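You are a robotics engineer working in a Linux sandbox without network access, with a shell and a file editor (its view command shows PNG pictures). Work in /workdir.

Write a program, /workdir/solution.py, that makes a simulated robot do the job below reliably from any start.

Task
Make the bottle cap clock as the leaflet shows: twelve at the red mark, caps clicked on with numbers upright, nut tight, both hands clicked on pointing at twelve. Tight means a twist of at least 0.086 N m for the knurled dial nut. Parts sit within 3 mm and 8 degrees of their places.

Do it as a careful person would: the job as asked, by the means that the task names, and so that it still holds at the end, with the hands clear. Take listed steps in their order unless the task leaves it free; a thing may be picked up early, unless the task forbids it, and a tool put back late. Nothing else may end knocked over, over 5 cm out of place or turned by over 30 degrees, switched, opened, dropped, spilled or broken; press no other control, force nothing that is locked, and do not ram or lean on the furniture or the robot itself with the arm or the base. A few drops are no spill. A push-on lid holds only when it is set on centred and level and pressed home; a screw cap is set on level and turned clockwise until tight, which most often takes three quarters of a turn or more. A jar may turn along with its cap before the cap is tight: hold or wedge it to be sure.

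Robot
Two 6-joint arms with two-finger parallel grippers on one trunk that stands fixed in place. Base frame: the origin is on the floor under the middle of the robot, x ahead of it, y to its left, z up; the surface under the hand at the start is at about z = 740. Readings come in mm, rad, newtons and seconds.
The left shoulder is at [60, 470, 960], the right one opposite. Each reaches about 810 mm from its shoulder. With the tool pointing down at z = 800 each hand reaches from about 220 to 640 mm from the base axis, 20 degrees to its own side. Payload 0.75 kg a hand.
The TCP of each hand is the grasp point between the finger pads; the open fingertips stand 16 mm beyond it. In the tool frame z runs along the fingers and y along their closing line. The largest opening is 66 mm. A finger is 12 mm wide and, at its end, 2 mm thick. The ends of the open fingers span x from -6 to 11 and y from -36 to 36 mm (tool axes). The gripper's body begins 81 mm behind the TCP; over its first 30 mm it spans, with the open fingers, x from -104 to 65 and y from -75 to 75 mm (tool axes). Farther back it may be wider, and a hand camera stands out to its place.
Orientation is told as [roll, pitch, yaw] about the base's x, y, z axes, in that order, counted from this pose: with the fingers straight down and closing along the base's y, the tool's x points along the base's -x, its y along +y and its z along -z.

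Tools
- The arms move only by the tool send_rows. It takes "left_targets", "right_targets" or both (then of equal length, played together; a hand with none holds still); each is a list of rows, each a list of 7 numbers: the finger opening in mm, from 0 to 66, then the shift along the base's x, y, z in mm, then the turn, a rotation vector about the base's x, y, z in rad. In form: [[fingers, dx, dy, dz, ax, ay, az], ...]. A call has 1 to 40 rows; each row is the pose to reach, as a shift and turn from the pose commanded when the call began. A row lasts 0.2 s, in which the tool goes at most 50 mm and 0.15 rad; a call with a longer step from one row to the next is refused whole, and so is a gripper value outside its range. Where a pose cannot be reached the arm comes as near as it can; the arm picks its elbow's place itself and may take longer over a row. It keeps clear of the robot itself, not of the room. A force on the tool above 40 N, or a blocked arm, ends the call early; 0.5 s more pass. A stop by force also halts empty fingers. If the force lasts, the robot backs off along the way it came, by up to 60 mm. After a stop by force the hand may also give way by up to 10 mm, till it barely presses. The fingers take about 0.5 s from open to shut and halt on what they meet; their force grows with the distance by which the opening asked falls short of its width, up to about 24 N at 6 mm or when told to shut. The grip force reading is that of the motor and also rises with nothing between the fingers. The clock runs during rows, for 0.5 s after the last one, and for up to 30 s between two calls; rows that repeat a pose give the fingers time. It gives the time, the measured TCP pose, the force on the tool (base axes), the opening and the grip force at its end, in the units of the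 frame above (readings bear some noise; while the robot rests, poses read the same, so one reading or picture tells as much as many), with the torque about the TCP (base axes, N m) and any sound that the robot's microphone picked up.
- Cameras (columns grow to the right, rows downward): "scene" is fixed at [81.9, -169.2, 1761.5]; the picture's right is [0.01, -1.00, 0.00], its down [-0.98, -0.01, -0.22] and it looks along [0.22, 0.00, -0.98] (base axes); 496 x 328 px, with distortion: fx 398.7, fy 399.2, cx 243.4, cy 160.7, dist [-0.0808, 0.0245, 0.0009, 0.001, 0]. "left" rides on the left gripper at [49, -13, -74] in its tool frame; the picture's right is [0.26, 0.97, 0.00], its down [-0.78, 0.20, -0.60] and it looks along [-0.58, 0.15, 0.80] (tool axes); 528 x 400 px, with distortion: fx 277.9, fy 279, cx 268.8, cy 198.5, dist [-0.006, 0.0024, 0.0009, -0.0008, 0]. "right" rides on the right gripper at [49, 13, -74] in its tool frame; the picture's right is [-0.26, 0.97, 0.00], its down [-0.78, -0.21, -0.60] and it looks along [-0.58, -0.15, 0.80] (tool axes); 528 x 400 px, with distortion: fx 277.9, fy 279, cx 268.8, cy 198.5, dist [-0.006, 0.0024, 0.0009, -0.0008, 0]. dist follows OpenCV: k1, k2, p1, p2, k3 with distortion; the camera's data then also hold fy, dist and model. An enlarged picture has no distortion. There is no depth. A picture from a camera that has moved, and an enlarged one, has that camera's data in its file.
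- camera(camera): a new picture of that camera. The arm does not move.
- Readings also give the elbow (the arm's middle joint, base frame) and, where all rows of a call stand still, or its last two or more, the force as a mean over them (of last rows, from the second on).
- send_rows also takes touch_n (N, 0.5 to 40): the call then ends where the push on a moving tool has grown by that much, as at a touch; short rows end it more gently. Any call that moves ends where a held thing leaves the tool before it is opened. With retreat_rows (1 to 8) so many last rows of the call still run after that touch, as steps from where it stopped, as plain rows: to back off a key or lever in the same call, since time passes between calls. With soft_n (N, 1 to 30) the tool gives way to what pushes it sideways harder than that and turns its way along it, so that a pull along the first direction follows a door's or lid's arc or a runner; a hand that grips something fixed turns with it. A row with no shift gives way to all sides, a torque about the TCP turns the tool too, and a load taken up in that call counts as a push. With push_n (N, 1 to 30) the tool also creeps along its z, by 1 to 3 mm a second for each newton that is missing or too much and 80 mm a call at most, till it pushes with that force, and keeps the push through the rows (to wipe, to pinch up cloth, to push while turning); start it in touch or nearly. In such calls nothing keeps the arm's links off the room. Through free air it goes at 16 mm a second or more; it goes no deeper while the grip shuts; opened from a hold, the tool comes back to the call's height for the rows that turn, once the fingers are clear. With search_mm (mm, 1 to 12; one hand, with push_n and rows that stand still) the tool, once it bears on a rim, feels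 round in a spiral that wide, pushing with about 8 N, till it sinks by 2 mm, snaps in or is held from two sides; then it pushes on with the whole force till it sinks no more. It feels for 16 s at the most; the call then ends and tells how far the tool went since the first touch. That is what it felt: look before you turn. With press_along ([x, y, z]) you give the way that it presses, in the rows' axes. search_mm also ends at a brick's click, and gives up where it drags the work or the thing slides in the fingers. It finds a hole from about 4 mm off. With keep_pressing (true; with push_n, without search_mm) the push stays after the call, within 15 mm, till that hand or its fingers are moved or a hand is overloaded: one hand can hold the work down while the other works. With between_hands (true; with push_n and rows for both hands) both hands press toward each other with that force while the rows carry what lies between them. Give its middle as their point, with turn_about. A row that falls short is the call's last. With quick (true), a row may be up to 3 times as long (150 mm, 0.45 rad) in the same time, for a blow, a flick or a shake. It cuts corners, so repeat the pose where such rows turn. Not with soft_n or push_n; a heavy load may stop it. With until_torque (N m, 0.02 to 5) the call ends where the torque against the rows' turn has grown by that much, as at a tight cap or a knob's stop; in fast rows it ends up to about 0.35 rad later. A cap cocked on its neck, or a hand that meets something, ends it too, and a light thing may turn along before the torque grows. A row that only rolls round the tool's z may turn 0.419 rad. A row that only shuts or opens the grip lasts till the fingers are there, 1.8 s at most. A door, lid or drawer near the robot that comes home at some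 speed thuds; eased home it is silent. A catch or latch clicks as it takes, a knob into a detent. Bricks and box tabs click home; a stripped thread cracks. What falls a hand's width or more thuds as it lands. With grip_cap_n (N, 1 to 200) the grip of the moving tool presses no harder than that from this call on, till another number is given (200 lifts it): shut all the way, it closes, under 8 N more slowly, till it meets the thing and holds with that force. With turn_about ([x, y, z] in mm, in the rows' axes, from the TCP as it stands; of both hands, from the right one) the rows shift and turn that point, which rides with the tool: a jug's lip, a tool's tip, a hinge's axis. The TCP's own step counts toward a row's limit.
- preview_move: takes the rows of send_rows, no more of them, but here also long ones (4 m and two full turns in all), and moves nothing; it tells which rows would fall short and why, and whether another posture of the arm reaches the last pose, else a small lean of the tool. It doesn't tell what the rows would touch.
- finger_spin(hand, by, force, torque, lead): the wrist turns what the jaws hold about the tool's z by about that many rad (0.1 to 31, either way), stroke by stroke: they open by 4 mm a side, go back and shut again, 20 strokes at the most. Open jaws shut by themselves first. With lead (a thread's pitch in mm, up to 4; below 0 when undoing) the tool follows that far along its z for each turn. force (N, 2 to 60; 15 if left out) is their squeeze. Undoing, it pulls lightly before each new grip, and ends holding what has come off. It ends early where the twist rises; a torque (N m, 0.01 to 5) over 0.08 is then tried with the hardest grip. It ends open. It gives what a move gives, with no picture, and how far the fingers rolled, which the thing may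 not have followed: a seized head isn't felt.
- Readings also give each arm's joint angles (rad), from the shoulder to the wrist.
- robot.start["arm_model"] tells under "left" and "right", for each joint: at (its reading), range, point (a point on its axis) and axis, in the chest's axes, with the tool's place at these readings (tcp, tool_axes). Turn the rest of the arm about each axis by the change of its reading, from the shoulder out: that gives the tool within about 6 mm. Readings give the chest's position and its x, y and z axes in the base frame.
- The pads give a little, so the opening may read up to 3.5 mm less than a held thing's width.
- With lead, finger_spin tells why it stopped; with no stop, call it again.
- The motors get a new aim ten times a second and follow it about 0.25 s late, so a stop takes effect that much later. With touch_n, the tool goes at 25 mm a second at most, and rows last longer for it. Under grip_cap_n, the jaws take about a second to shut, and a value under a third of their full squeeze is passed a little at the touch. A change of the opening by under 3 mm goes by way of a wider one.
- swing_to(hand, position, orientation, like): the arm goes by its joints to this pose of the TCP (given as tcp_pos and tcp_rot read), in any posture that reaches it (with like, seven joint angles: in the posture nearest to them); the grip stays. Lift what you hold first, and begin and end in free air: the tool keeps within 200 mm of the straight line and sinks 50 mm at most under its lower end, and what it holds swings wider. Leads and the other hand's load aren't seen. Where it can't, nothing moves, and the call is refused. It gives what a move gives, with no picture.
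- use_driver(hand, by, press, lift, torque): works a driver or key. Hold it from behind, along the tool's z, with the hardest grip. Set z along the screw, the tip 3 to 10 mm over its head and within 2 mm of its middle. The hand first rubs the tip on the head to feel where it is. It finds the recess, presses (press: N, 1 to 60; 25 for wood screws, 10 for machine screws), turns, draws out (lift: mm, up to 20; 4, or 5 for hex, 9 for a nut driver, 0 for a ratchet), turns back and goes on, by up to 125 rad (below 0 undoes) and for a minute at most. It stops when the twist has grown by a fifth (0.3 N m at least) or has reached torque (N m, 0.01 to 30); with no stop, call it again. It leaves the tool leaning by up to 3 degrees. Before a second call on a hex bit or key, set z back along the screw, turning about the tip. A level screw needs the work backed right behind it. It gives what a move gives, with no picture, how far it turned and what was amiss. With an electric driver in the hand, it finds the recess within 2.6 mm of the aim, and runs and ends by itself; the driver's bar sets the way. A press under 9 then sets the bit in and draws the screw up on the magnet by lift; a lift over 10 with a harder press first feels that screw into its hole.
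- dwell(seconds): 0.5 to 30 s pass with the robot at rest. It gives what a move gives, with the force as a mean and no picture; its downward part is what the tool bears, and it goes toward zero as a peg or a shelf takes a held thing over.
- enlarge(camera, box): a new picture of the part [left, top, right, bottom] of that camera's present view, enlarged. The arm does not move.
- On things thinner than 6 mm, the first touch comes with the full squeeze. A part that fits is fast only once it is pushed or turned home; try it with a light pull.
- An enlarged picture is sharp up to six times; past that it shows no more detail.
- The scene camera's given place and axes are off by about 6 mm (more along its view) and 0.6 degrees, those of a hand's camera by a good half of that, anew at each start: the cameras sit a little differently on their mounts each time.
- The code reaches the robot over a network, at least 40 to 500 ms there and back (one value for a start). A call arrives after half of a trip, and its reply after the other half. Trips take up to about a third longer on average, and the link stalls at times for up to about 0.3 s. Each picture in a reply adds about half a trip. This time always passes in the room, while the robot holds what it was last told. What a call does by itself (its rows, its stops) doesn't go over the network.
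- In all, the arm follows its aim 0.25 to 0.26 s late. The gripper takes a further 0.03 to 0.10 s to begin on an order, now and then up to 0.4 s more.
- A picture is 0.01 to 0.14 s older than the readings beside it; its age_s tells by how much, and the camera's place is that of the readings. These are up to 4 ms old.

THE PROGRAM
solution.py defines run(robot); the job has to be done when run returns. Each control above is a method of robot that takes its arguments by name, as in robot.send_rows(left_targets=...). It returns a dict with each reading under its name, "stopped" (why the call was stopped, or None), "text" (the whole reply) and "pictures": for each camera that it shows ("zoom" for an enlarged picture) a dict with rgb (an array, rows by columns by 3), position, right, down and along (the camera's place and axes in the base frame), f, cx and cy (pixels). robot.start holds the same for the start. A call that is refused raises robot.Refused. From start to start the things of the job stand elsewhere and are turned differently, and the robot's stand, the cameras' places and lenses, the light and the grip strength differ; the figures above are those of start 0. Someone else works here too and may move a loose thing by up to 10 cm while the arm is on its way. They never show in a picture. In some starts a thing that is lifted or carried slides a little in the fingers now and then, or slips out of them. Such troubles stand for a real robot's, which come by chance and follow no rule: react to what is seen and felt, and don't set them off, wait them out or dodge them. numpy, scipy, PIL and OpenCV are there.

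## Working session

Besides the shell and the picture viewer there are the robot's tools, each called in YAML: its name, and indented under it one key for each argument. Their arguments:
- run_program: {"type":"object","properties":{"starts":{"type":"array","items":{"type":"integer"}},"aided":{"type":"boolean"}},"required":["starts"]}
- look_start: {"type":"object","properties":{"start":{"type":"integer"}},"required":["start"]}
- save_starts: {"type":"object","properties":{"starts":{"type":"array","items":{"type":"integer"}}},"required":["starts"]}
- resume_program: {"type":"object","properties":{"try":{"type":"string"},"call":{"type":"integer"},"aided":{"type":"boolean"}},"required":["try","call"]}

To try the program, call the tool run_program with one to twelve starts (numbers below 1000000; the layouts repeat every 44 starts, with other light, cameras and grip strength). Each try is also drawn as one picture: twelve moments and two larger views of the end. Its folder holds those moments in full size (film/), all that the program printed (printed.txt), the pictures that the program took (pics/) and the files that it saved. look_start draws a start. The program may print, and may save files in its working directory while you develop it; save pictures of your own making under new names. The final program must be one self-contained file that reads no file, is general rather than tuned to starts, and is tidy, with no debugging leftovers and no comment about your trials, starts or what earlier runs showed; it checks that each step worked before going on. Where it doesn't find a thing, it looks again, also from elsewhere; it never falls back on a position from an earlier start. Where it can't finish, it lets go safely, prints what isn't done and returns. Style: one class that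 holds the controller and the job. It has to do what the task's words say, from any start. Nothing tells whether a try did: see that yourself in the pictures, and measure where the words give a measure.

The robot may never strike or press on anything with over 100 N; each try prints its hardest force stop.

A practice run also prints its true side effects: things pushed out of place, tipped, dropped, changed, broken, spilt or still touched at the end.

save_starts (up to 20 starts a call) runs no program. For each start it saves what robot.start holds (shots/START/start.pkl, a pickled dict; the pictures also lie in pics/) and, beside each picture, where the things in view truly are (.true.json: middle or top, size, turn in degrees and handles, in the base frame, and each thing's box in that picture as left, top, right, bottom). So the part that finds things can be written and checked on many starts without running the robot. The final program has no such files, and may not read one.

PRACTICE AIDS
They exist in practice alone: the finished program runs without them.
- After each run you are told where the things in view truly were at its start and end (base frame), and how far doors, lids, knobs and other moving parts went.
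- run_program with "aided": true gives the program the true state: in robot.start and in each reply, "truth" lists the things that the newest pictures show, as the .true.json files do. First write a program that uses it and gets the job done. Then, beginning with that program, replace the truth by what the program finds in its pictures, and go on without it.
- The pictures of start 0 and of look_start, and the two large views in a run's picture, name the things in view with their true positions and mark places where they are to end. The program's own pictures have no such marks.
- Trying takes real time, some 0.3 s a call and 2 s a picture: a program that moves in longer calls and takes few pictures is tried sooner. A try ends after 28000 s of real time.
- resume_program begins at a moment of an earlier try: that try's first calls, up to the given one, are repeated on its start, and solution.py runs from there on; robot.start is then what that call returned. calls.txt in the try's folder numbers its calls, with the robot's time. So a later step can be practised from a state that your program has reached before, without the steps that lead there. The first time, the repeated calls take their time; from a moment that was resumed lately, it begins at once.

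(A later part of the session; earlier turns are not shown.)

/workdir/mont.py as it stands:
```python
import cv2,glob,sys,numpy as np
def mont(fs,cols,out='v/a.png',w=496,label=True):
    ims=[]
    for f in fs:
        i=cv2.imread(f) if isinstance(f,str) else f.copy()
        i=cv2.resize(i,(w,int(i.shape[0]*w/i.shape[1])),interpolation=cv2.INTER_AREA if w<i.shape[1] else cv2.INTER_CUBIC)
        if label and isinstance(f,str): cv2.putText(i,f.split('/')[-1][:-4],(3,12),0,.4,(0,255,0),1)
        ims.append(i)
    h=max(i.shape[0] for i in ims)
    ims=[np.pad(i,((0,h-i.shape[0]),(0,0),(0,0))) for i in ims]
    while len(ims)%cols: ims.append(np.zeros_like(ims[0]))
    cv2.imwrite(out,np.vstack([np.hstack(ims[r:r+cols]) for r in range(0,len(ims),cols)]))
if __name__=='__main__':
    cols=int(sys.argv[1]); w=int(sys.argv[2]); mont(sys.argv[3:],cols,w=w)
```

run_program:
  starts: [410,411,412,413,414,415,416,417,418,419,420,421]

```text
start 410: the program ran to its end; ended at 1771 s after 1050 calls; force stops 0; side effects: none; picture: runs/040_start410/film.png
truly, at the start (base frame, mm): clock dial middle [473.0, -7.0, 773.0], turned -89.0 degrees; brass washer middle [449.0, 297.0, 758.0], turned 91.0 degrees; number one cap middle [470.0, -179.0, 760.0], turned -69.0 degrees; number two cap middle [536.0, 165.0, 760.0], turned -124.0 degrees; number three cap middle [471.0, -244.0, 760.0], turned -81.0 degrees; number four cap middle [396.0, 164.0, 760.0], turned -34.0 degrees; number five cap middle [535.0, 230.0, 760.0], turned -104.0 degrees; number six cap middle [540.0, -179.0, 760.0], turned -59.0 degrees; number seven cap middle [395.0, 229.0, 760.0], turned -149.0 degrees; number eight cap middle [541.0, -244.0, 760.0], turned -77.0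 degrees; number nine cap middle [466.0, 165.0, 760.0], turned -114.0 degrees; number ten cap middle [400.0, -180.0, 760.0], turned -49.0 degrees; number eleven cap middle [401.0, -245.0, 760.0], turned -97.0 degrees; number twelve cap middle [465.0, 230.0, 760.0], turned -134.0 degrees; knurled dial nut middle [519.0, 298.0, 758.0], turned 91.0 degrees; hour hand middle [427.0, -313.0, 760.0], turned -89.0 degrees
truly, at the end (base frame, mm): clock dial middle [437.0, -26.0, 773.0], turned -91.0 degrees; number one cap middle [518.0, -75.0, 778.0], turned -93.0 degrees; number two cap middle [482.0, -109.0, 778.0], turned -89.0 degrees; number three cap middle [435.0, -120.0, 778.0], turned -91.0 degrees; number four cap middle [389.0, -107.0, 778.0], turned -91.0 degrees; number five cap middle [355.0, -71.0, 778.0], turned -91.0 degrees; number six cap middle [343.0, -24.0, 778.0], turned -89.0 degrees; number seven cap middle [357.0, 23.0, 778.0], turned -92.0 degrees; number eight cap middle [392.0, 56.0, 778.0], turned -92.0 degrees; number nine cap middle [439.0, 68.0, 778.0], turned -92.0 degrees; number ten cap middle [486.0, 54.0, 778.0], turned -92.0 degrees; number eleven cap middle [520.0, 19.0, 778.0], turned -91.0 degrees; number twelve cap middle [531.0, -28.0, 778.0], turned -89.0 degrees; knurled dial nut middle [437.0, -26.0, 780.0], turned 18.0 degrees; hour hand middle [453.0, -26.0, 787.0], turned -90.0 degrees; minute hand middle [464.0, -27.0, 793.0], turned -91.0 degrees
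The nut has taken a twist of 0.165 N m.
The clock is made.

start 411: the program ran to its end; ended at 1760 s after 1074 calls; force stops 0; side effects: none; picture: runs/040_start411/film.png
truly, at the start (base frame, mm): clock dial middle [420.0, -31.0, 773.0], turned -90.0 degrees; brass washer middle [397.0, 274.0, 758.0], turned 90.0 degrees; number one cap middle [416.0, -203.0, 760.0], turned -70.0 degrees; number two cap middle [483.0, 142.0, 760.0], turned -125.0 degrees; number three cap middle [417.0, -268.0, 760.0], turned -82.0 degrees; number four cap middle [343.0, 141.0, 760.0], turned -35.0 degrees; number five cap middle [483.0, 207.0, 760.0], turned -105.0 degrees; number six cap middle [486.0, -202.0, 760.0], turned -60.0 degrees; number seven cap middle [343.0, 206.0, 760.0], turned -150.0 degrees; number eight cap middle [487.0, -267.0, 760.0], turned -78.0 degrees; number nine cap middle [413.0, 141.0, 760.0], turned -115.0 degrees; number ten cap middle [346.0, -203.0, 760.0], turned -50.0 degrees; number eleven cap middle [347.0, -268.0, 760.0], turned -98.0 degrees; number twelve cap middle [413.0, 206.0, 760.0], turned -135.0 degrees; knurled dial nut middle [467.0, 275.0, 758.0], turned 90.0 degrees; hour hand middle [373.0, -336.0, 760.0], turned -90.0 degrees
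truly, at the end (base frame, mm): clock dial middle [422.0, -41.0, 773.0], turned -90.0 degrees; number one cap middle [503.0, -87.0, 778.0], turned -89.0 degrees; number two cap middle [469.0, -122.0, 778.0], turned -90.0 degrees; number three cap middle [422.0, -135.0, 778.0], turned -90.0 degrees; number four cap middle [375.0, -122.0, 778.0], turned -90.0 degrees; number five cap middle [340.0, -88.0, 778.0], turned -91.0 degrees; number six cap middle [328.0, -41.0, 778.0], turned -88.0 degrees; number seven cap middle [340.0, 6.0, 778.0], turned -91.0 degrees; number eight cap middle [374.0, 41.0, 778.0], turned -88.0 degrees; number nine cap middle [421.0, 53.0, 778.0], turned -90.0 degrees; number ten cap middle [468.0, 41.0, 778.0], turned -89.0 degrees; number eleven cap middle [503.0, 7.0, 778.0], turned -90.0 degrees; number twelve cap middle [516.0, -40.0, 778.0], turned -87.0 degrees; knurled dial nut middle [422.0, -41.0, 780.0], turned 63.0 degrees; hour hand middle [438.0, -41.0, 787.0], turned -90.0 degrees; minute hand middle [449.0, -41.0, 793.0], turned -90.0 degrees
The nut has taken a twist of 0.133 N m.
The clock is made.

start 412: the program ran to its end; ended at 1791 s after 972 calls; force stops 0; side effects: none; picture: runs/040_start412/film.png
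truly, at the start (base frame, mm): clock dial middle [375.0, -25.0, 773.0], turned -90.0 degrees; brass washer middle [355.0, 280.0, 758.0], turned 90.0 degrees; number one cap middle [370.0, -197.0, 760.0], turned -70.0 degrees; number two cap middle [440.0, 147.0, 760.0], turned -125.0 degrees; number three cap middle [370.0, -262.0, 760.0], turned -82.0 degrees; number four cap middle [300.0, 147.0, 760.0], turned -35.0 degrees; number five cap middle [440.0, 212.0, 760.0], turned -105.0 degrees; number six cap middle [440.0, -197.0, 760.0], turned -60.0 degrees; number seven cap middle [300.0, 212.0, 760.0], turned -150.0 degrees; number eight cap middle [440.0, -262.0, 760.0], turned -78.0 degrees; number nine cap middle [370.0, 147.0, 760.0], turned -115.0 degrees; number ten cap middle [300.0, -197.0, 760.0], turned -50.0 degrees; number eleven cap middle [300.0, -262.0, 760.0], turned -98.0 degrees; number twelve cap middle [370.0, 212.0, 760.0], turned -135.0 degrees; knurled dial nut middle [425.0, 280.0, 758.0], turned 90.0 degrees; hour hand middle [326.0, -330.0, 760.0], turned -90.0 degrees
truly, at the end (base frame, mm): clock dial middle [353.0, -53.0, 773.0], turned -92.0 degrees; number one cap middle [433.0, -102.0, 778.0], turned -91.0 degrees; number two cap middle [398.0, -136.0, 778.0], turned -93.0 degrees; number three cap middle [351.0, -147.0, 778.0], turned -91.0 degrees; number four cap middle [304.0, -133.0, 778.0], turned -93.0 degrees; number five cap middle [270.0, -98.0, 778.0], turned -91.0 degrees; number six cap middle [259.0, -50.0, 778.0], turned -92.0 degrees; number seven cap middle [273.0, -4.0, 778.0], turned -90.0 degrees; number eight cap middle [309.0, 30.0, 778.0], turned -88.0 degrees; number nine cap middle [356.0,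 41.0, 778.0], turned -93.0 degrees; number ten cap middle [402.0, 27.0, 778.0], turned -92.0 degrees; number eleven cap middle [436.0, -8.0, 778.0], turned -92.0 degrees; number twelve cap middle [447.0, -56.0, 778.0], turned -91.0 degrees; knurled dial nut middle [353.0, -53.0, 780.0], turned 155.0 degrees; hour hand middle [369.0, -53.0, 787.0], turned -92.0 degrees; minute hand middle [380.0, -54.0, 793.0], turned -92.0 degrees
The nut has taken a twist of 0.135 N m.
The clock is made.

start 413: the program ran to its end; ended at 1597 s after 983 calls; force stops 0; side effects: none; picture: runs/040_start413/film.png
truly, at the start (base frame, mm): clock dial middle [377.0, -30.0, 773.0], turned -89.0 degrees; brass washer middle [354.0, 274.0, 758.0], turned 91.0 degrees; number one cap middle [374.0, -202.0, 760.0], turned -69.0 degrees; number two cap middle [440.0, 142.0, 760.0], turned -124.0 degrees; number three cap middle [374.0, -267.0, 760.0], turned -81.0 degrees; number four cap middle [300.0, 141.0, 760.0], turned -34.0 degrees; number five cap middle [440.0, 207.0, 760.0], turned -104.0 degrees; number six cap middle [444.0, -202.0, 760.0], turned -59.0 degrees; number seven cap middle [300.0, 206.0, 760.0], turned -149.0 degrees; number eight cap middle [444.0, -267.0, 760.0], turned -77.0 degrees; number nine cap middle [370.0, 141.0, 760.0], turned -114.0 degrees; number ten cap middle [304.0, -203.0, 760.0], turned -49.0 degrees; number eleven cap middle [304.0, -268.0, 760.0], turned -97.0 degrees; number twelve cap middle [370.0, 206.0, 760.0], turned -134.0 degrees; knurled dial nut middle [424.0, 275.0, 758.0], turned 91.0 degrees; hour hand middle [331.0, -336.0, 760.0], turned -89.0 degrees
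truly, at the end (base frame, mm): clock dial middle [364.0, -50.0, 773.0], turned -94.0 degrees; number one cap middle [442.0, -102.0, 778.0], turned -93.0 degrees; number two cap middle [405.0, -134.0, 778.0], turned -94.0 degrees; number three cap middle [358.0, -144.0, 778.0], turned -94.0 degrees; number four cap middle [311.0, -128.0, 778.0], turned -95.0 degrees; number five cap middle [279.0, -92.0, 778.0], turned -95.0 degrees; number six cap middle [270.0, -44.0, 778.0], turned -94.0 degrees; number seven cap middle [285.0, 2.0, 778.0], turned -94.0 degrees; number eight cap middle [322.0, 34.0, 778.0], turned -93.0 degrees; number nine cap middle [370.0, 44.0, 778.0], turned -93.0 degrees; number ten cap middle [416.0, 28.0, 778.0], turned -92.0 degrees; number eleven cap middle [448.0, -8.0, 778.0], turned -94.0 degrees; number twelve cap middle [457.0, -56.0, 778.0], turned -91.0 degrees; knurled dial nut middle [364.0, -50.0, 780.0], turned 27.0 degrees; hour hand middle [380.0, -51.0, 787.0], turned -94.0 degrees; minute hand middle [391.0, -52.0, 793.0], turned -94.0 degrees
The nut has taken a twist of 0.155 N m.
The clock is made.

start 414: the program ran to its end; ended at 1770 s after 1228 calls; force stops 0; side effects: none; picture: runs/040_start414/film.png
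truly, at the start (base frame, mm): clock dial middle [379.0, -12.0, 773.0], turned -91.0 degrees; brass washer middle [362.0, 294.0, 758.0], turned 89.0 degrees; number one cap middle [373.0, -184.0, 760.0], turned -71.0 degrees; number two cap middle [446.0, 160.0, 760.0], turned -126.0 degrees; number three cap middle [372.0, -249.0, 760.0], turned -83.0 degrees; number four cap middle [306.0, 161.0, 760.0], turned -36.0 degrees; number five cap middle [446.0, 225.0, 760.0], turned -106.0 degrees; number six cap middle [443.0, -184.0, 760.0], turned -61.0 degrees; number seven cap middle [306.0, 226.0, 760.0], turned -151.0 degrees; number eight cap middle [442.0, -249.0, 760.0], turned -79.0 degrees; number nine cap middle [376.0, 160.0, 760.0], turned -116.0 degrees; number ten cap middle [303.0, -183.0, 760.0], turned -51.0 degrees; number eleven cap middle [302.0, -248.0, 760.0], turned -99.0 degrees; number twelve cap middle [376.0, 225.0, 760.0], turned -136.0 degrees; knurled dial nut middle [432.0, 293.0, 758.0], turned 89.0 degrees; hour hand middle [328.0, -316.0, 760.0], turned -91.0 degrees
truly, at the end (base frame, mm): clock dial middle [375.0, -10.0, 773.0], turned -91.0 degrees; number one cap middle [456.0, -59.0, 778.0], turned -95.0 degrees; number two cap middle [421.0, -92.0, 778.0], turned -91.0 degrees; number three cap middle [374.0, -104.0, 778.0], turned -90.0 degrees; number four cap middle [327.0, -91.0, 778.0], turned -90.0 degrees; number five cap middle [293.0, -56.0, 778.0], turned -91.0 degrees; number six cap middle [281.0, -9.0, 778.0], turned -91.0 degrees; number seven cap middle [295.0, 38.0, 778.0], turned -91.0 degrees; number eight cap middle [330.0, 72.0, 778.0], turned -91.0 degrees; number nine cap middle [377.0, 84.0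, 778.0], turned -94.0 degrees; number ten cap middle [424.0, 70.0, 778.0], turned -91.0 degrees; number eleven cap middle [457.0, 35.0, 778.0], turned -91.0 degrees; number twelve cap middle [469.0, -12.0, 778.0], turned -92.0 degrees; knurled dial nut middle [375.0, -10.0, 780.0], turned -108.0 degrees; hour hand middle [391.0, -10.0, 787.0], turned -91.0 degrees; minute hand middle [402.0, -11.0, 793.0], turned -91.0 degrees
Starting afresh, because the fingers did not close well on the cap 12.
Starting afresh, because the cap 12 cannot be brought to its place with this grip.
The nut has taken a twist of 0.120 N m.
The clock is made.

start 415: the program ran to its end; ended at 1617 s after 1056 calls; force stops 0; side effects: none; picture: runs/040_start415/film.png
truly, at the start (base frame, mm): clock dial middle [467.0, -19.0, 773.0], turned -88.0 degrees; brass washer middle [436.0, 285.0, 758.0], turned 92.0 degrees; number one cap middle [468.0, -191.0, 760.0], turned -68.0 degrees; number two cap middle [526.0, 155.0, 760.0], turned -123.0 degrees; number three cap middle [470.0, -256.0, 760.0], turned -80.0 degrees; number four cap middle [386.0, 150.0, 760.0], turned -33.0 degrees; number five cap middle [523.0, 220.0, 760.0], turned -103.0 degrees; number six cap middle [538.0, -189.0, 760.0], turned -58.0 degrees; number seven cap middle [383.0, 215.0, 760.0], turned -148.0 degrees; number eight cap middle [540.0, -254.0, 760.0], turned -76.0 degrees; number nine cap middle [456.0, 153.0, 760.0], turned -113.0 degrees; number ten cap middle [398.0, -194.0, 760.0], turned -48.0 degrees; number eleven cap middle [400.0, -259.0, 760.0], turned -96.0 degrees; number twelve cap middle [453.0, 218.0, 760.0], turned -133.0 degrees; knurled dial nut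 middle [506.0, 287.0, 758.0], turned 92.0 degrees; hour hand middle [428.0, -326.0, 760.0], turned -88.0 degrees
truly, at the end (base frame, mm): clock dial middle [432.0, -28.0, 773.0], turned -95.0 degrees; number one cap middle [510.0, -82.0, 778.0], turned -95.0 degrees; number two cap middle [473.0, -113.0, 778.0], turned -97.0 degrees; number three cap middle [425.0, -122.0, 778.0], turned -94.0 degrees; number four cap middle [379.0, -106.0, 778.0], turned -91.0 degrees; number five cap middle [347.0, -69.0, 778.0], turned -95.0 degrees; number six cap middle [338.0, -21.0, 778.0], turned -93.0 degrees; number seven cap middle [355.0, 25.0, 778.0], turned -89.0 degrees; number eight cap middle [392.0, 56.0, 778.0], turned -94.0 degrees; number nine cap middle [440.0, 65.0, 778.0], turned -95.0 degrees; number ten cap middle [486.0, 49.0, 778.0], turned -96.0 degrees; number eleven cap middle [517.0, 12.0, 778.0], turned -94.0 degrees; number twelve cap middle [526.0, -36.0, 778.0], turned -93.0 degrees; knurled dial nut middle [432.0, -28.0, 780.0], turned 59.0 degrees; hour hand middle [448.0, -30.0, 787.0], turned -95.0 degrees; minute hand middle [459.0, -31.0, 793.0], turned -95.0 degrees
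Starting afresh, because the fingers did not close well on the cap 11.
Starting afresh, because the cap 11 is not where it was.
The nut has taken a twist of 0.142 N m.
The clock is made.

start 416: the program ran to its end; ended at 1607 s after 1068 calls; force stops 0; side effects: none; picture: runs/040_start416/film.png
truly, at the start (base frame, mm): clock dial middle [452.0, -79.0, 773.0], turned -175.0 degrees; brass washer middle [448.0, 229.0, 758.0], turned 89.0 degrees; number one cap middle [457.0, -248.0, 760.0], turned -71.0 degrees; number two cap middle [531.0, 95.0, 760.0], turned -126.0 degrees; number three cap middle [456.0, -313.0, 760.0], turned -83.0 degrees; number four cap middle [391.0, 97.0, 760.0], turned -36.0 degrees; number five cap middle [532.0, 160.0, 760.0], turned -106.0 degrees; number six cap middle [527.0, -249.0, 760.0], turned -61.0 degrees; number seven cap middle [392.0, 162.0, 760.0], turned -151.0 degrees; number eight cap middle [526.0, -314.0, 760.0], turned -79.0 degrees; number nine cap middle [461.0, 96.0, 760.0], turned -116.0 degrees; number ten cap middle [387.0, -247.0, 760.0], turned -51.0 degrees; number eleven cap middle [386.0, -312.0, 760.0], turned -99.0 degrees; number twelve cap middle [462.0, 161.0, 760.0], turned -136.0 degrees; knurled dial nut middle [518.0, 229.0, 758.0], turned 89.0 degrees; hour hand middle [411.0, -380.0, 760.0], turned -91.0 degrees
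truly, at the end (base frame, mm): clock dial middle [430.0, -68.0, 773.0], turned -175.0 degrees; number one cap middle [390.0, -153.0, 778.0], turned -179.0 degrees; number two cap middle [353.0, -122.0, 778.0], turned -176.0 degrees; number three cap middle [336.0, -76.0, 778.0], turned -178.0 degrees; number four cap middle [345.0, -28.0, 778.0], turned -176.0 degrees; number five cap middle [376.0, 9.0, 778.0], turned -171.0 degrees; number six cap middle [422.0, 26.0, 778.0], turned -174.0 degrees; number seven cap middle [470.0, 17.0, 778.0], turned -176.0 degrees; number eight cap middle [507.0, -14.0, 778.0], turned -174.0 degrees; number nine cap middle [524.0, -60.0, 778.0], turned -175.0 degrees; number ten cap middle [515.0, -108.0, 778.0], turned -174.0 degrees; number eleven cap middle [484.0, -145.0, 778.0], turned -175.0 degrees; number twelve cap middle [438.0, -162.0, 778.0], turned -175.0 degrees; knurled dial nut middle [430.0, -68.0, 780.0], turned -16.0 degrees; hour hand middle [431.0, -84.0, 787.0], turned -175.0 degrees; minute hand middle [432.0, -95.0, 793.0], turned -175.0 degrees
The nut has taken a twist of 0.135 N m.
The clock is made.

start 417: the program ran to its end; ended at 1528 s after 1096 calls; force stops 0; side effects: none; picture: runs/040_start417/film.png
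truly, at the start (base frame, mm): clock dial middle [420.0, -44.0, 773.0], turned -91.0 degrees; brass washer middle [407.0, 261.0, 758.0], turned 89.0 degrees; number one cap middle [411.0, -216.0, 760.0], turned -71.0 degrees; number two cap middle [489.0, 126.0, 760.0], turned -126.0 degrees; number three cap middle [409.0, -281.0, 760.0], turned -83.0 degrees; number four cap middle [349.0, 129.0, 760.0], turned -36.0 degrees; number five cap middle [490.0, 191.0, 760.0], turned -106.0 degrees; number six cap middle [481.0, -218.0, 760.0], turned -61.0 degrees; number seven cap middle [350.0, 194.0, 760.0], turned -151.0 degrees; number eight cap middle [479.0, -283.0, 760.0], turned -79.0 degrees; number nine cap middle [419.0, 128.0, 760.0], turned -116.0 degrees; number ten cap middle [341.0, -215.0, 760.0], turned -51.0 degrees; number eleven cap middle [339.0, -280.0, 760.0], turned -99.0 degrees; number twelve cap middle [420.0, 193.0, 760.0], turned -136.0 degrees; knurled dial nut middle [477.0, 259.0, 758.0], turned 89.0 degrees; hour hand middle [364.0, -348.0, 760.0], turned -91.0 degrees
truly, at the end (base frame, mm): clock dial middle [420.0, -40.0, 773.0], turned -94.0 degrees; number one cap middle [498.0, -92.0, 778.0], turned -93.0 degrees; number two cap middle [462.0, -124.0, 778.0], turned -93.0 degrees; number three cap middle [414.0, -134.0, 778.0], turned -94.0 degrees; number four cap middle [368.0, -118.0, 778.0], turned -94.0 degrees; number five cap middle [336.0, -81.0, 778.0], turned -94.0 degrees; number six cap middle [326.0, -34.0, 778.0], turned -96.0 degrees; number seven cap middle [342.0, 12.0, 778.0], turned -95.0 degrees; number eight cap middle [379.0, 44.0, 778.0], turned -94.0 degrees; number nine cap middle [427.0, 54.0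, 778.0], turned -96.0 degrees; number ten cap middle [473.0, 38.0, 778.0], turned -94.0 degrees; number eleven cap middle [505.0, 1.0, 778.0], turned -95.0 degrees; number twelve cap middle [514.0, -46.0, 778.0], turned -93.0 degrees; knurled dial nut middle [420.0, -40.0, 780.0], turned 76.0 degrees; hour hand middle [436.0, -41.0, 787.0], turned -94.0 degrees; minute hand middle [447.0, -42.0, 793.0], turned -94.0 degrees
Starting afresh, because stopped in row 13 (left hand): the held thing left the tool; the commanded pose is now the measured one.
Starting afresh, because the fingers did not close well on the washer.
The nut has taken a twist of 0.142 N m.
The clock is made.

start 418: the program ran to its end; ended at 1852 s after 1201 calls; force stops 0; side effects: none; picture: runs/040_start418/film.png
truly, at the start (base frame, mm): clock dial middle [472.0, -27.0, 773.0], turned -89.0 degrees; brass washer middle [447.0, 278.0, 758.0], turned 91.0 degrees; number one cap middle [471.0, -199.0, 760.0], turned -69.0 degrees; number two cap middle [534.0, 147.0, 760.0], turned -124.0 degrees; number three cap middle [472.0, -264.0, 760.0], turned -81.0 degrees; number four cap middle [394.0, 144.0, 760.0], turned -34.0 degrees; number five cap middle [533.0, 212.0, 760.0], turned -104.0 degrees; number six cap middle [541.0, -197.0, 760.0], turned -59.0 degrees; number seven cap middle [393.0, 209.0, 760.0], turned -149.0 degrees; number eight cap middle [542.0, -262.0, 760.0], turned -77.0 degrees; number nine cap middle [464.0, 145.0, 760.0], turned -114.0 degrees; number ten cap middle [401.0, -200.0, 760.0], turned -49.0 degrees; number eleven cap middle [402.0, -265.0, 760.0], turned -97.0 degrees; number twelve cap middle [463.0, 210.0, 760.0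], turned -134.0 degrees; knurled dial nut middle [517.0, 279.0, 758.0], turned 91.0 degrees; hour hand middle [429.0, -332.0, 760.0], turned -89.0 degrees
truly, at the end (base frame, mm): clock dial middle [439.0, -53.0, 773.0], turned -92.0 degrees; number one cap middle [518.0, -103.0, 778.0], turned -92.0 degrees; number eight cap middle [395.0, 30.0, 778.0], turned -92.0 degrees; number nine cap middle [442.0, 40.0, 778.0], turned -91.0 degrees; number ten cap middle [489.0, 26.0, 778.0], turned -93.0 degrees; number eleven cap middle [522.0, -10.0, 778.0], turned -92.0 degrees; number twelve cap middle [533.0, -57.0, 778.0], turned -92.0 degrees; knurled dial nut middle [439.0, -53.0, 780.0], turned 52.0 degrees; hour hand middle [455.0, -54.0, 787.0], turned -92.0 degrees; minute hand middle [466.0, -55.0, 793.0], turned -92.0 degrees; teal t-shirt middle [659.0, -528.0, 776.0], its own corners (two of the hem, then the upper outer ends) [[655.0, -449.0, 745.0], [663.0, -521.0, 745.0], [561.0, -577.0, 745.0], [736.0, -473.0, 745.0]], the middle of its top edge [636.0, -612.0, 749.0], 20% lying open; shirt basket middle [650.0, -525.0, 765.0], turned -180.0 degrees; clock project board middle [452.0, -28.0, 751.0], turned -89.0 degrees
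Starting afresh, because the cap 11 cannot be brought to its place with this grip.
The nut has taken a twist of 0.123 N m.
The clock is made.

start 419: the program ran to its end; ended at 1545 s after 1063 calls; force stops 0; side effects: none; picture: runs/040_start419/film.png
truly, at the start (base frame, mm): clock dial middle [466.0, -24.0, 773.0], turned -89.0 degrees; brass washer middle [443.0, 280.0, 758.0], turned 91.0 degrees; number one cap middle [463.0, -196.0, 760.0], turned -69.0 degrees; number two cap middle [529.0, 148.0, 760.0], turned -124.0 degrees; number three cap middle [463.0, -261.0, 760.0], turned -81.0 degrees; number four cap middle [389.0, 147.0, 760.0], turned -34.0 degrees; number five cap middle [529.0, 213.0, 760.0], turned -104.0 degrees; number six cap middle [533.0, -196.0, 760.0], turned -59.0 degrees; number seven cap middle [389.0, 212.0, 760.0], turned -149.0 degrees; number eight cap middle [533.0, -261.0, 760.0], turned -77.0 degrees; number nine cap middle [459.0, 148.0, 760.0], turned -114.0 degrees; number ten cap middle [393.0, -197.0, 760.0], turned -49.0 degrees; number eleven cap middle [393.0, -262.0, 760.0], turned -97.0 degrees; number twelve cap middle [459.0, 213.0, 760.0], turned -134.0 degrees; knurled dial nut middle [513.0, 281.0, 758.0], turned 91.0 degrees; hour hand middle [420.0, -330.0, 760.0], turned -89.0 degrees
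truly, at the end (base frame, mm): clock dial middle [434.0, -37.0, 773.0], turned -92.0 degrees; number one cap middle [514.0, -87.0, 778.0], turned -93.0 degrees; number two cap middle [478.0, -120.0, 778.0], turned -92.0 degrees; number three cap middle [431.0, -131.0, 778.0], turned -94.0 degrees; number four cap middle [384.0, -117.0, 778.0], turned -94.0 degrees; number five cap middle [351.0, -81.0, 778.0], turned -92.0 degrees; number six cap middle [340.0, -34.0, 778.0], turned -94.0 degrees; number seven cap middle [354.0, 13.0, 778.0], turned -92.0 degrees; number eight cap middle [390.0, 46.0, 778.0], turned -91.0 degrees; number nine cap middle [438.0, 57.0, 778.0], turned -93.0 degrees; number ten cap middle [484.0, 42.0, 778.0], turned -92.0 degrees; number eleven cap middle [517.0, 7.0, 778.0], turned -91.0 degrees; number twelve cap middle [528.0, -41.0, 778.0], turned -92.0 degrees; knurled dial nut middle [434.0, -37.0, 780.0], turned 48.0 degrees; hour hand middle [450.0, -38.0, 787.0], turned -92.0 degrees; minute hand middle [461.0, -38.0, 793.0], turned -92.0 degrees
Starting afresh, because the cap 2 is no longer between the fingers.
The nut has taken a twist of 0.133 N m.
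The clock is made.

start 420: the program ran to its end; ended at 1695 s after 1224 calls; force stops 0; side effects: none; picture: runs/040_start420/film.png
truly, at the start (base frame, mm): clock dial middle [378.0, -24.0, 773.0], turned -89.0 degrees; brass washer middle [355.0, 280.0, 758.0], turned 91.0 degrees; number one cap middle [375.0, -197.0, 760.0], turned -69.0 degrees; number two cap middle [441.0, 148.0, 760.0], turned -124.0 degrees; number three cap middle [375.0, -262.0, 760.0], turned -81.0 degrees; number four cap middle [301.0, 147.0, 760.0], turned -34.0 degrees; number five cap middle [440.0, 213.0, 760.0], turned -104.0 degrees; number six cap middle [445.0, -196.0, 760.0], turned -59.0 degrees; number seven cap middle [300.0, 212.0, 760.0], turned -149.0 degrees; number eight cap middle [445.0, -261.0, 760.0], turned -77.0 degrees; number nine cap middle [371.0, 147.0, 760.0], turned -114.0 degrees; number ten cap middle [305.0, -197.0, 760.0], turned -49.0 degrees; number eleven cap middle [305.0, -262.0, 760.0], turned -97.0 degrees; number twelve cap middle [370.0, 212.0, 760.0], turned -134.0 degrees; knurled dial nut middle [425.0, 281.0, 758.0], turned 91.0 degrees; hour hand middle [332.0, -330.0, 760.0], turned -89.0 degrees
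truly, at the end (base frame, mm): clock dial middle [371.0, -32.0, 773.0], turned -90.0 degrees; number one cap middle [452.0, -79.0, 778.0], turned -90.0 degrees; number two cap middle [418.0, -113.0, 778.0], turned -87.0 degrees; number three cap middle [371.0, -126.0, 778.0], turned -89.0 degrees; number four cap middle [324.0, -113.0, 778.0], turned -91.0 degrees; number five cap middle [289.0, -78.0, 778.0], turned -90.0 degrees; number six cap middle [277.0, -31.0, 778.0], turned -93.0 degrees; number seven cap middle [290.0, 16.0, 778.0], turned -88.0 degrees; number eight cap middle [324.0, 50.0, 778.0], turned -90.0 degrees; number nine cap middle [371.0, 62.0, 778.0], turned -91.0 degrees; number ten cap middle [418.0, 50.0, 778.0], turned -90.0 degrees; number eleven cap middle [453.0, 15.0, 778.0], turned -90.0 degrees; number twelve cap middle [465.0, -32.0, 778.0], turned -89.0 degrees; knurled dial nut middle [371.0, -32.0, 780.0], turned 10.0 degrees; hour hand middle [387.0, -32.0, 787.0], turned -90.0 degrees; minute hand middle [398.0, -32.0, 793.0], turned -91.0 degrees
The nut has taken a twist of 0.117 N m.
The clock is made.

start 421: the program ran to its end; ended at 1766 s after 1075 calls; force stops 0; side effects: none; picture: runs/040_start421/film.png
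truly, at the start (base frame, mm): clock dial middle [412.0, -70.0, 773.0], turned -89.0 degrees; brass washer middle [389.0, 235.0, 758.0], turned 91.0 degrees; number one cap middle [409.0, -242.0, 760.0], turned -69.0 degrees; number two cap middle [475.0, 103.0, 760.0], turned -124.0 degrees; number three cap middle [409.0, -307.0, 760.0], turned -81.0 degrees; number four cap middle [335.0, 102.0, 760.0], turned -34.0 degrees; number five cap middle [475.0, 168.0, 760.0], turned -104.0 degrees; number six cap middle [479.0, -241.0, 760.0], turned -59.0 degrees; number seven cap middle [335.0, 167.0, 760.0], turned -149.0 degrees; number eight cap middle [479.0, -306.0, 760.0], turned -77.0 degrees; number nine cap middle [405.0, 102.0, 760.0], turned -114.0 degrees; number ten cap middle [339.0, -242.0, 760.0], turned -49.0 degrees; number eleven cap middle [339.0, -307.0, 760.0], turned -97.0 degrees; number twelve cap middle [405.0, 167.0, 760.0], turned -134.0 degrees; knurled dial nut middle [459.0, 236.0, 758.0], turned 91.0 degrees; hour hand middle [366.0, -375.0, 760.0], turned -89.0 degrees
truly, at the end (base frame, mm): clock dial middle [415.0, -65.0, 773.0], turned -90.0 degrees; number one cap middle [497.0, -112.0, 778.0], turned -89.0 degrees; number two cap middle [462.0, -147.0, 778.0], turned -90.0 degrees; number three cap middle [415.0, -159.0, 778.0], turned -89.0 degrees; number four cap middle [368.0, -147.0, 778.0], turned -93.0 degrees; number five cap middle [334.0, -112.0, 778.0], turned -89.0 degrees; number six cap middle [321.0, -66.0, 778.0], turned -91.0 degrees; number seven cap middle [334.0, -18.0, 778.0], turned -90.0 degrees; number eight cap middle [368.0, 16.0, 778.0], turned -90.0 degrees; number nine cap middle [415.0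, 29.0, 778.0], turned -90.0 degrees; number ten cap middle [462.0, 16.0, 778.0], turned -90.0 degrees; number eleven cap middle [497.0, -18.0, 778.0], turned -92.0 degrees; number twelve cap middle [509.0, -65.0, 778.0], turned -91.0 degrees; knurled dial nut middle [415.0, -65.0, 780.0], turned -21.0 degrees; hour hand middle [431.0, -66.0, 787.0], turned -90.0 degrees; minute hand middle [442.0, -65.0, 793.0], turned -90.0 degrees
The nut has taken a twist of 0.145 N m.
Starting afresh, because the minute hand is no longer between the fingers.
The clock is made.
```

View /workdir/runs/040_start418/film.png

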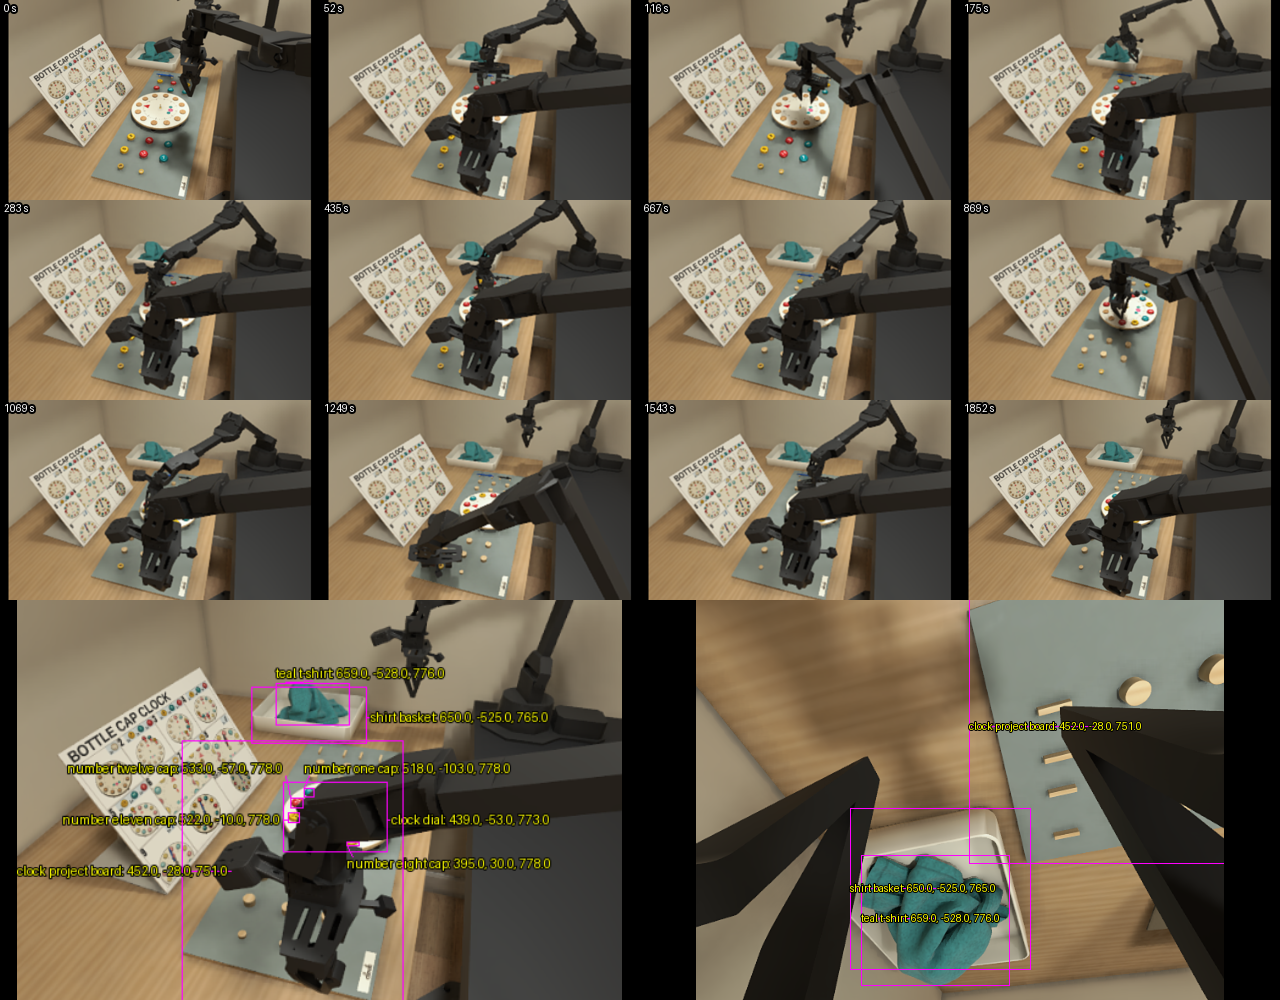

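```bash
cd /workdir && ls runs/040_start418/pics | tail -8 && tail -8 runs/040_start418/calls.txt | cut -c1-220; ls runs/040_start418/film; cat runs/040_start418/printed.txt
```

```text
946_zoom.json
946_zoom.png
961_zoom.json
961_zoom.png
971_zoom.json
971_zoom.png
981_zoom.json
981_zoom.png
1194 1842.0 s camera
1195 1842.5 s enlarge
1196 1844.6 s send_rows
1197 1844.8 s camera
1198 1845.2 s enlarge
1199 1846.8 s send_rows
1200 1848.4 s send_rows
1201 1852.1 s send_rows
00_0s.png
01_52s.png
02_116s.png
03_175s.png
04_283s.png
05_435s.png
06_667s.png
07_869s.png
08_1069s.png
09_1249s.png
10_1543s.png
11_1852s.png
Starting afresh, because the cap 11 cannot be brought to its place with this grip.
The nut has taken a twist of 0.123 N m.
The clock is made.
```

```bash
cd /workdir && ls -v runs/040_start418/pics/*.png | tail -12; python mont.py 3 520 $(ls -v runs/040_start418/pics/*.png | tail -9)
```

```text
runs/040_start418/pics/1245_right.png
runs/040_start418/pics/1246_zoom.png
runs/040_start418/pics/1249_left.png
runs/040_start418/pics/1250_zoom.png
runs/040_start418/pics/1252_left.png
runs/040_start418/pics/1253_zoom.png
runs/040_start418/pics/1255_left.png
runs/040_start418/pics/1256_zoom.png
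runs/040_start418/pics/1259_right.png
runs/040_start418/pics/1260_zoom.png
runs/040_start418/pics/1262_right.png
runs/040_start418/pics/1263_zoom.png
```

View /workdir/v/a.png

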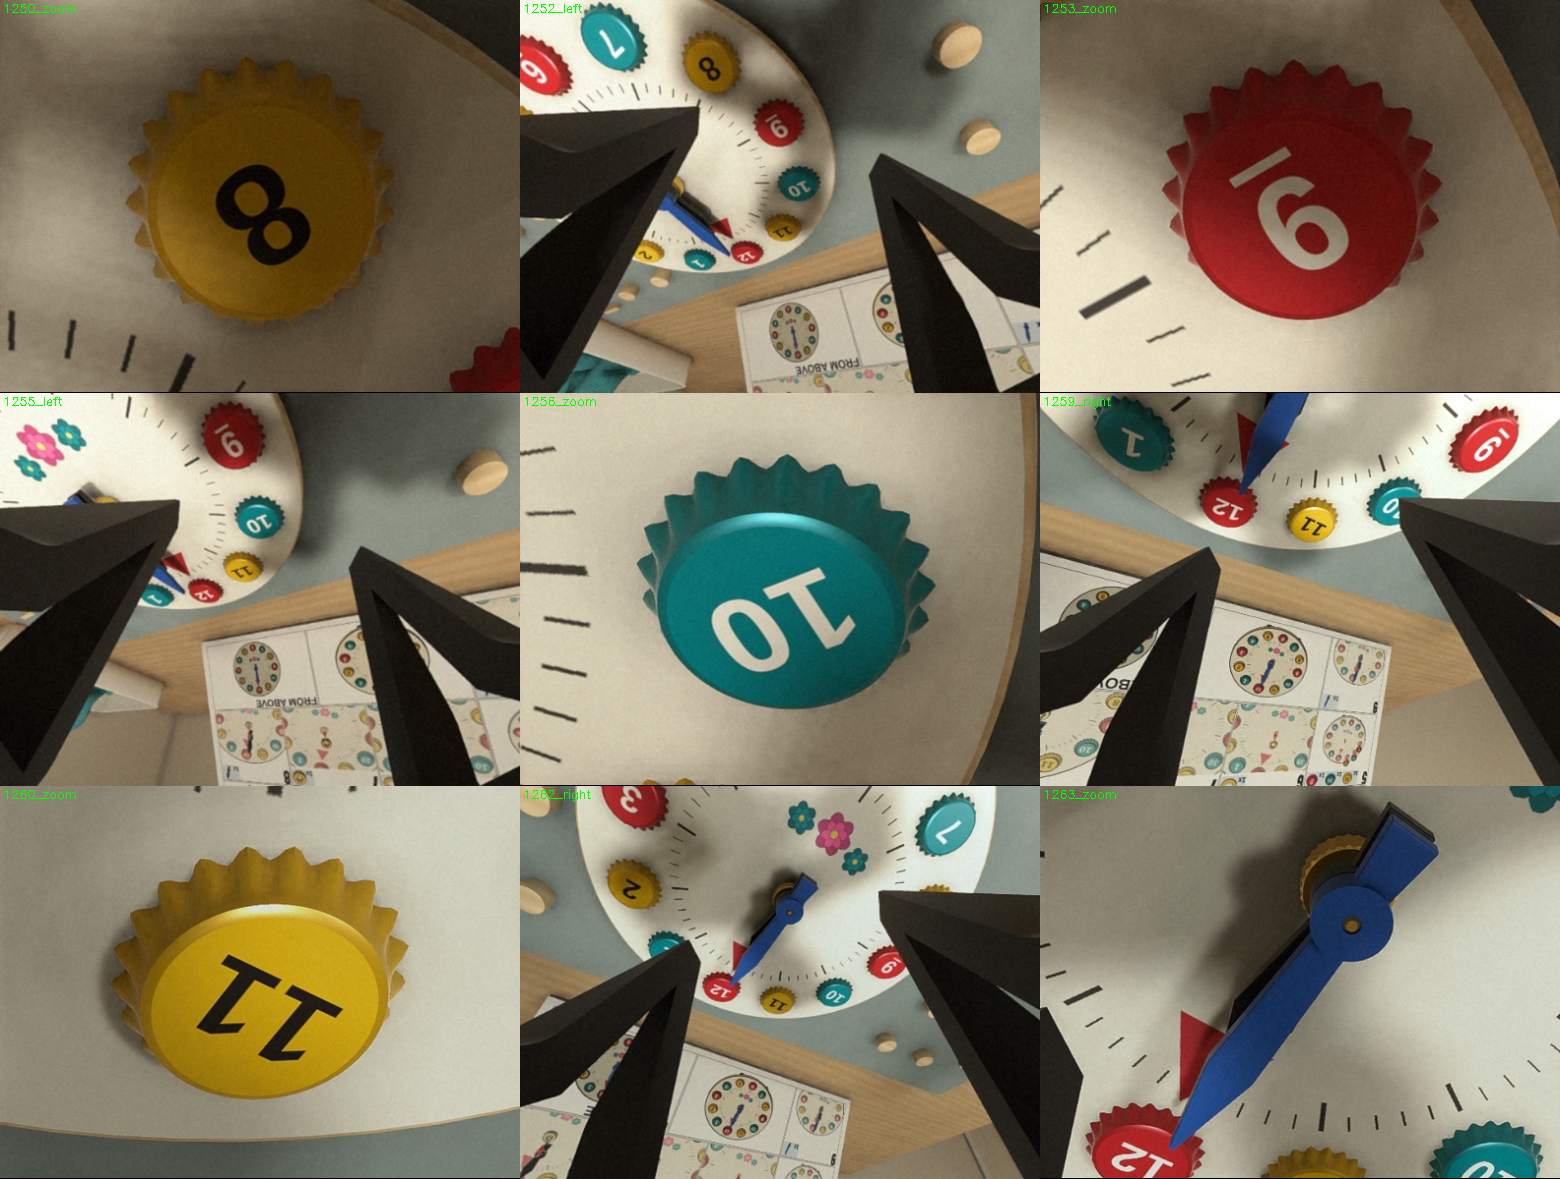

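```bash
cd /workdir && python mont.py 4 400 $(ls -v runs/040_start418/pics/*.png | tail -26 | head -16)
```

```text
(no output)
```

View /workdir/v/a.png

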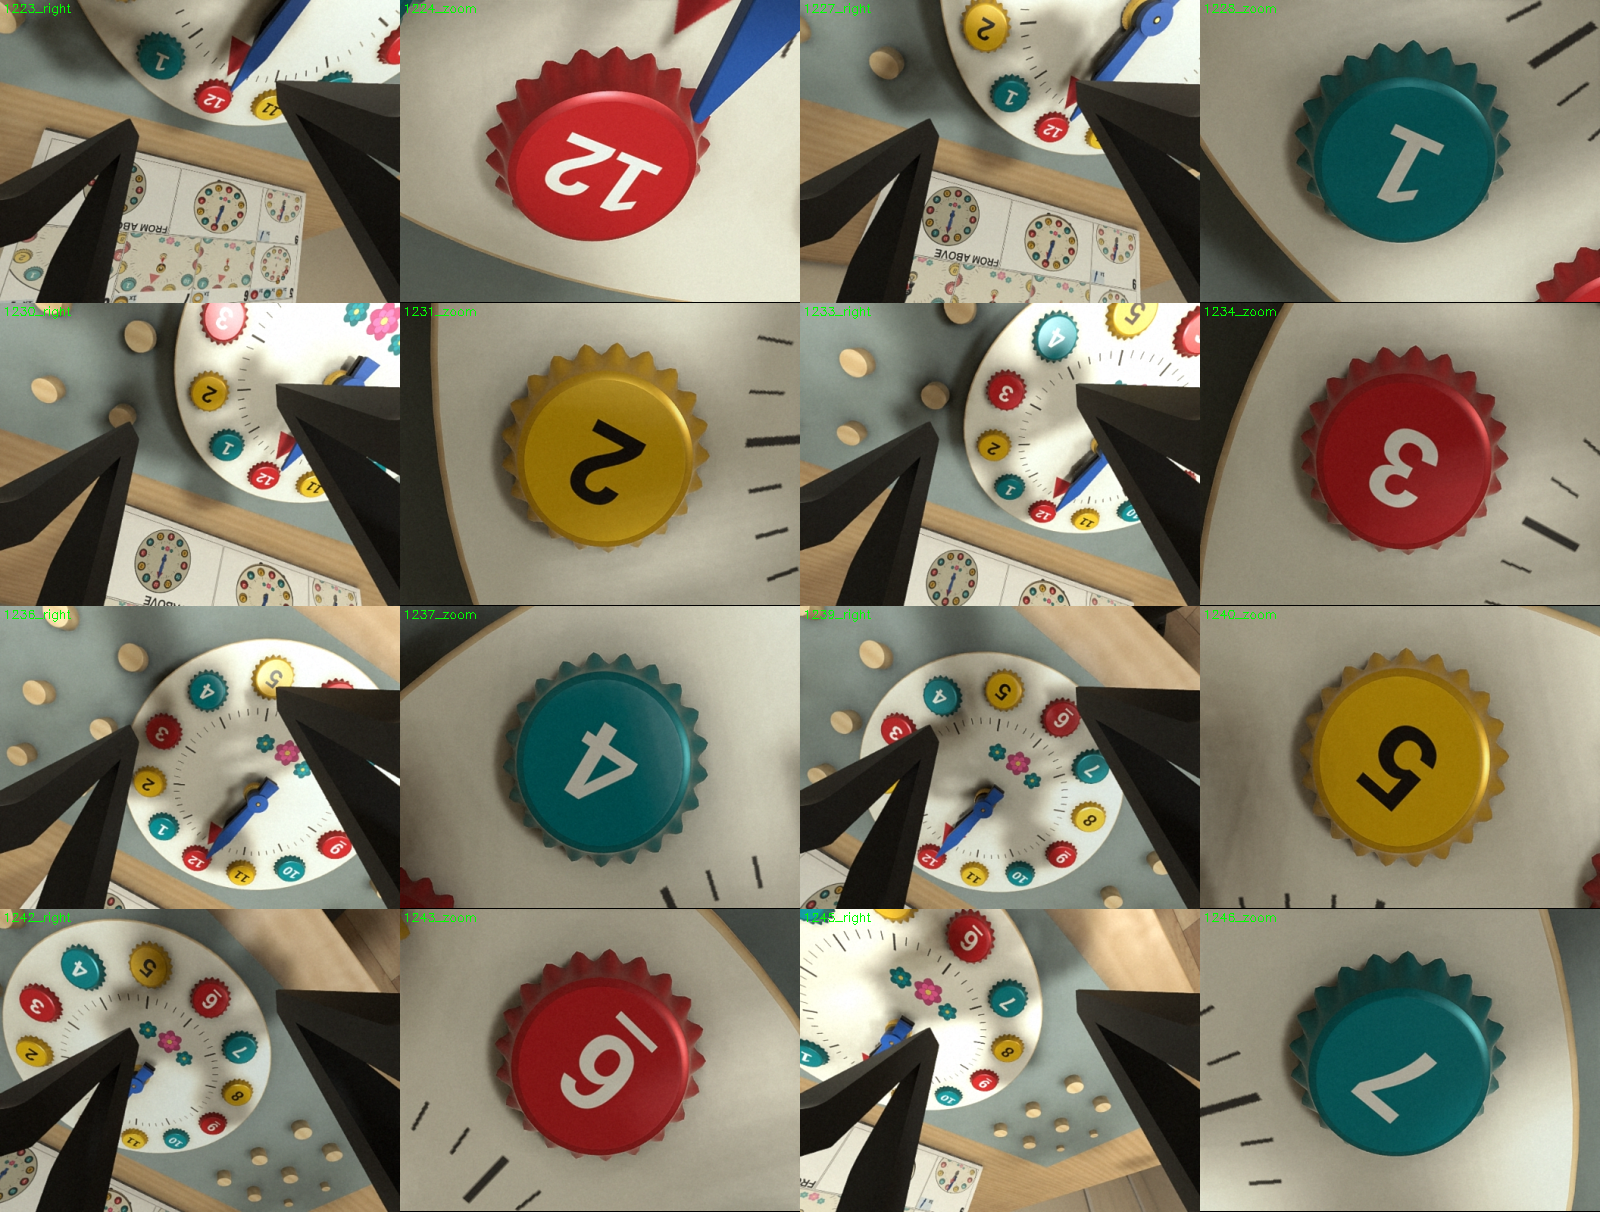

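```bash
cd /workdir && cmp solution.py sol_040.py && echo same; grep -n -i -E "open\(|imwrite|imread|pickle|np\.load|np\.save|truth|debug|trial|earlier run|start [0-9]+|TODO" solution.py; grep -n -E "^(import|from|class|def run)" solution.py; sed -n 1,25p solution.py; ls runs/040_start417; for s in 414 415 417 418 419 421; do echo == $s; grep -v -E "(send_rows|camera|enlarge|dwell|preview_move|swing_to)$" runs/040_start$s/calls.txt | head -5 | cut -c1-160; done
```

```text
same
7:from contextlib import suppress
8:from itertools import product
9:from types import SimpleNamespace
11:import cv2
12:import numpy as np
13:from scipy import ndimage
14:from scipy.spatial.transform import Rotation
797:class Setback(Exception):
801:class ClockBuilder:
1992:def run(robot):
"""Assembles the bottle cap clock with two soft arms, guided by the hand cameras.

Lengths are in mm and angles in rad. A pose is a 4x4 matrix. The x axis of the
dial points at twelve, that of a cap to the top of its number and that of a
clock hand to its point; a part's origin is the middle of its top face.
"""
from contextlib import suppress
from itertools import product
from types import SimpleNamespace

import cv2
import numpy as np
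from scipy import ndimage
from scipy.spatial.transform import Rotation

cv2.setNumThreads(1)

UP = np.array([0.0, 0.0, 1.0])
TOOL_DOWN = np.diag([-1.0, 1.0, -1.0])


# ---------------------------------------------------------------- geometry

def turn(vector):
    return cv2.Rodrigues(np.array(vector, float))[0]
calls.txt
film
film.png
pics
printed.txt
solution.py
== 414
== 415
== 417
== 418
== 419
== 421
```

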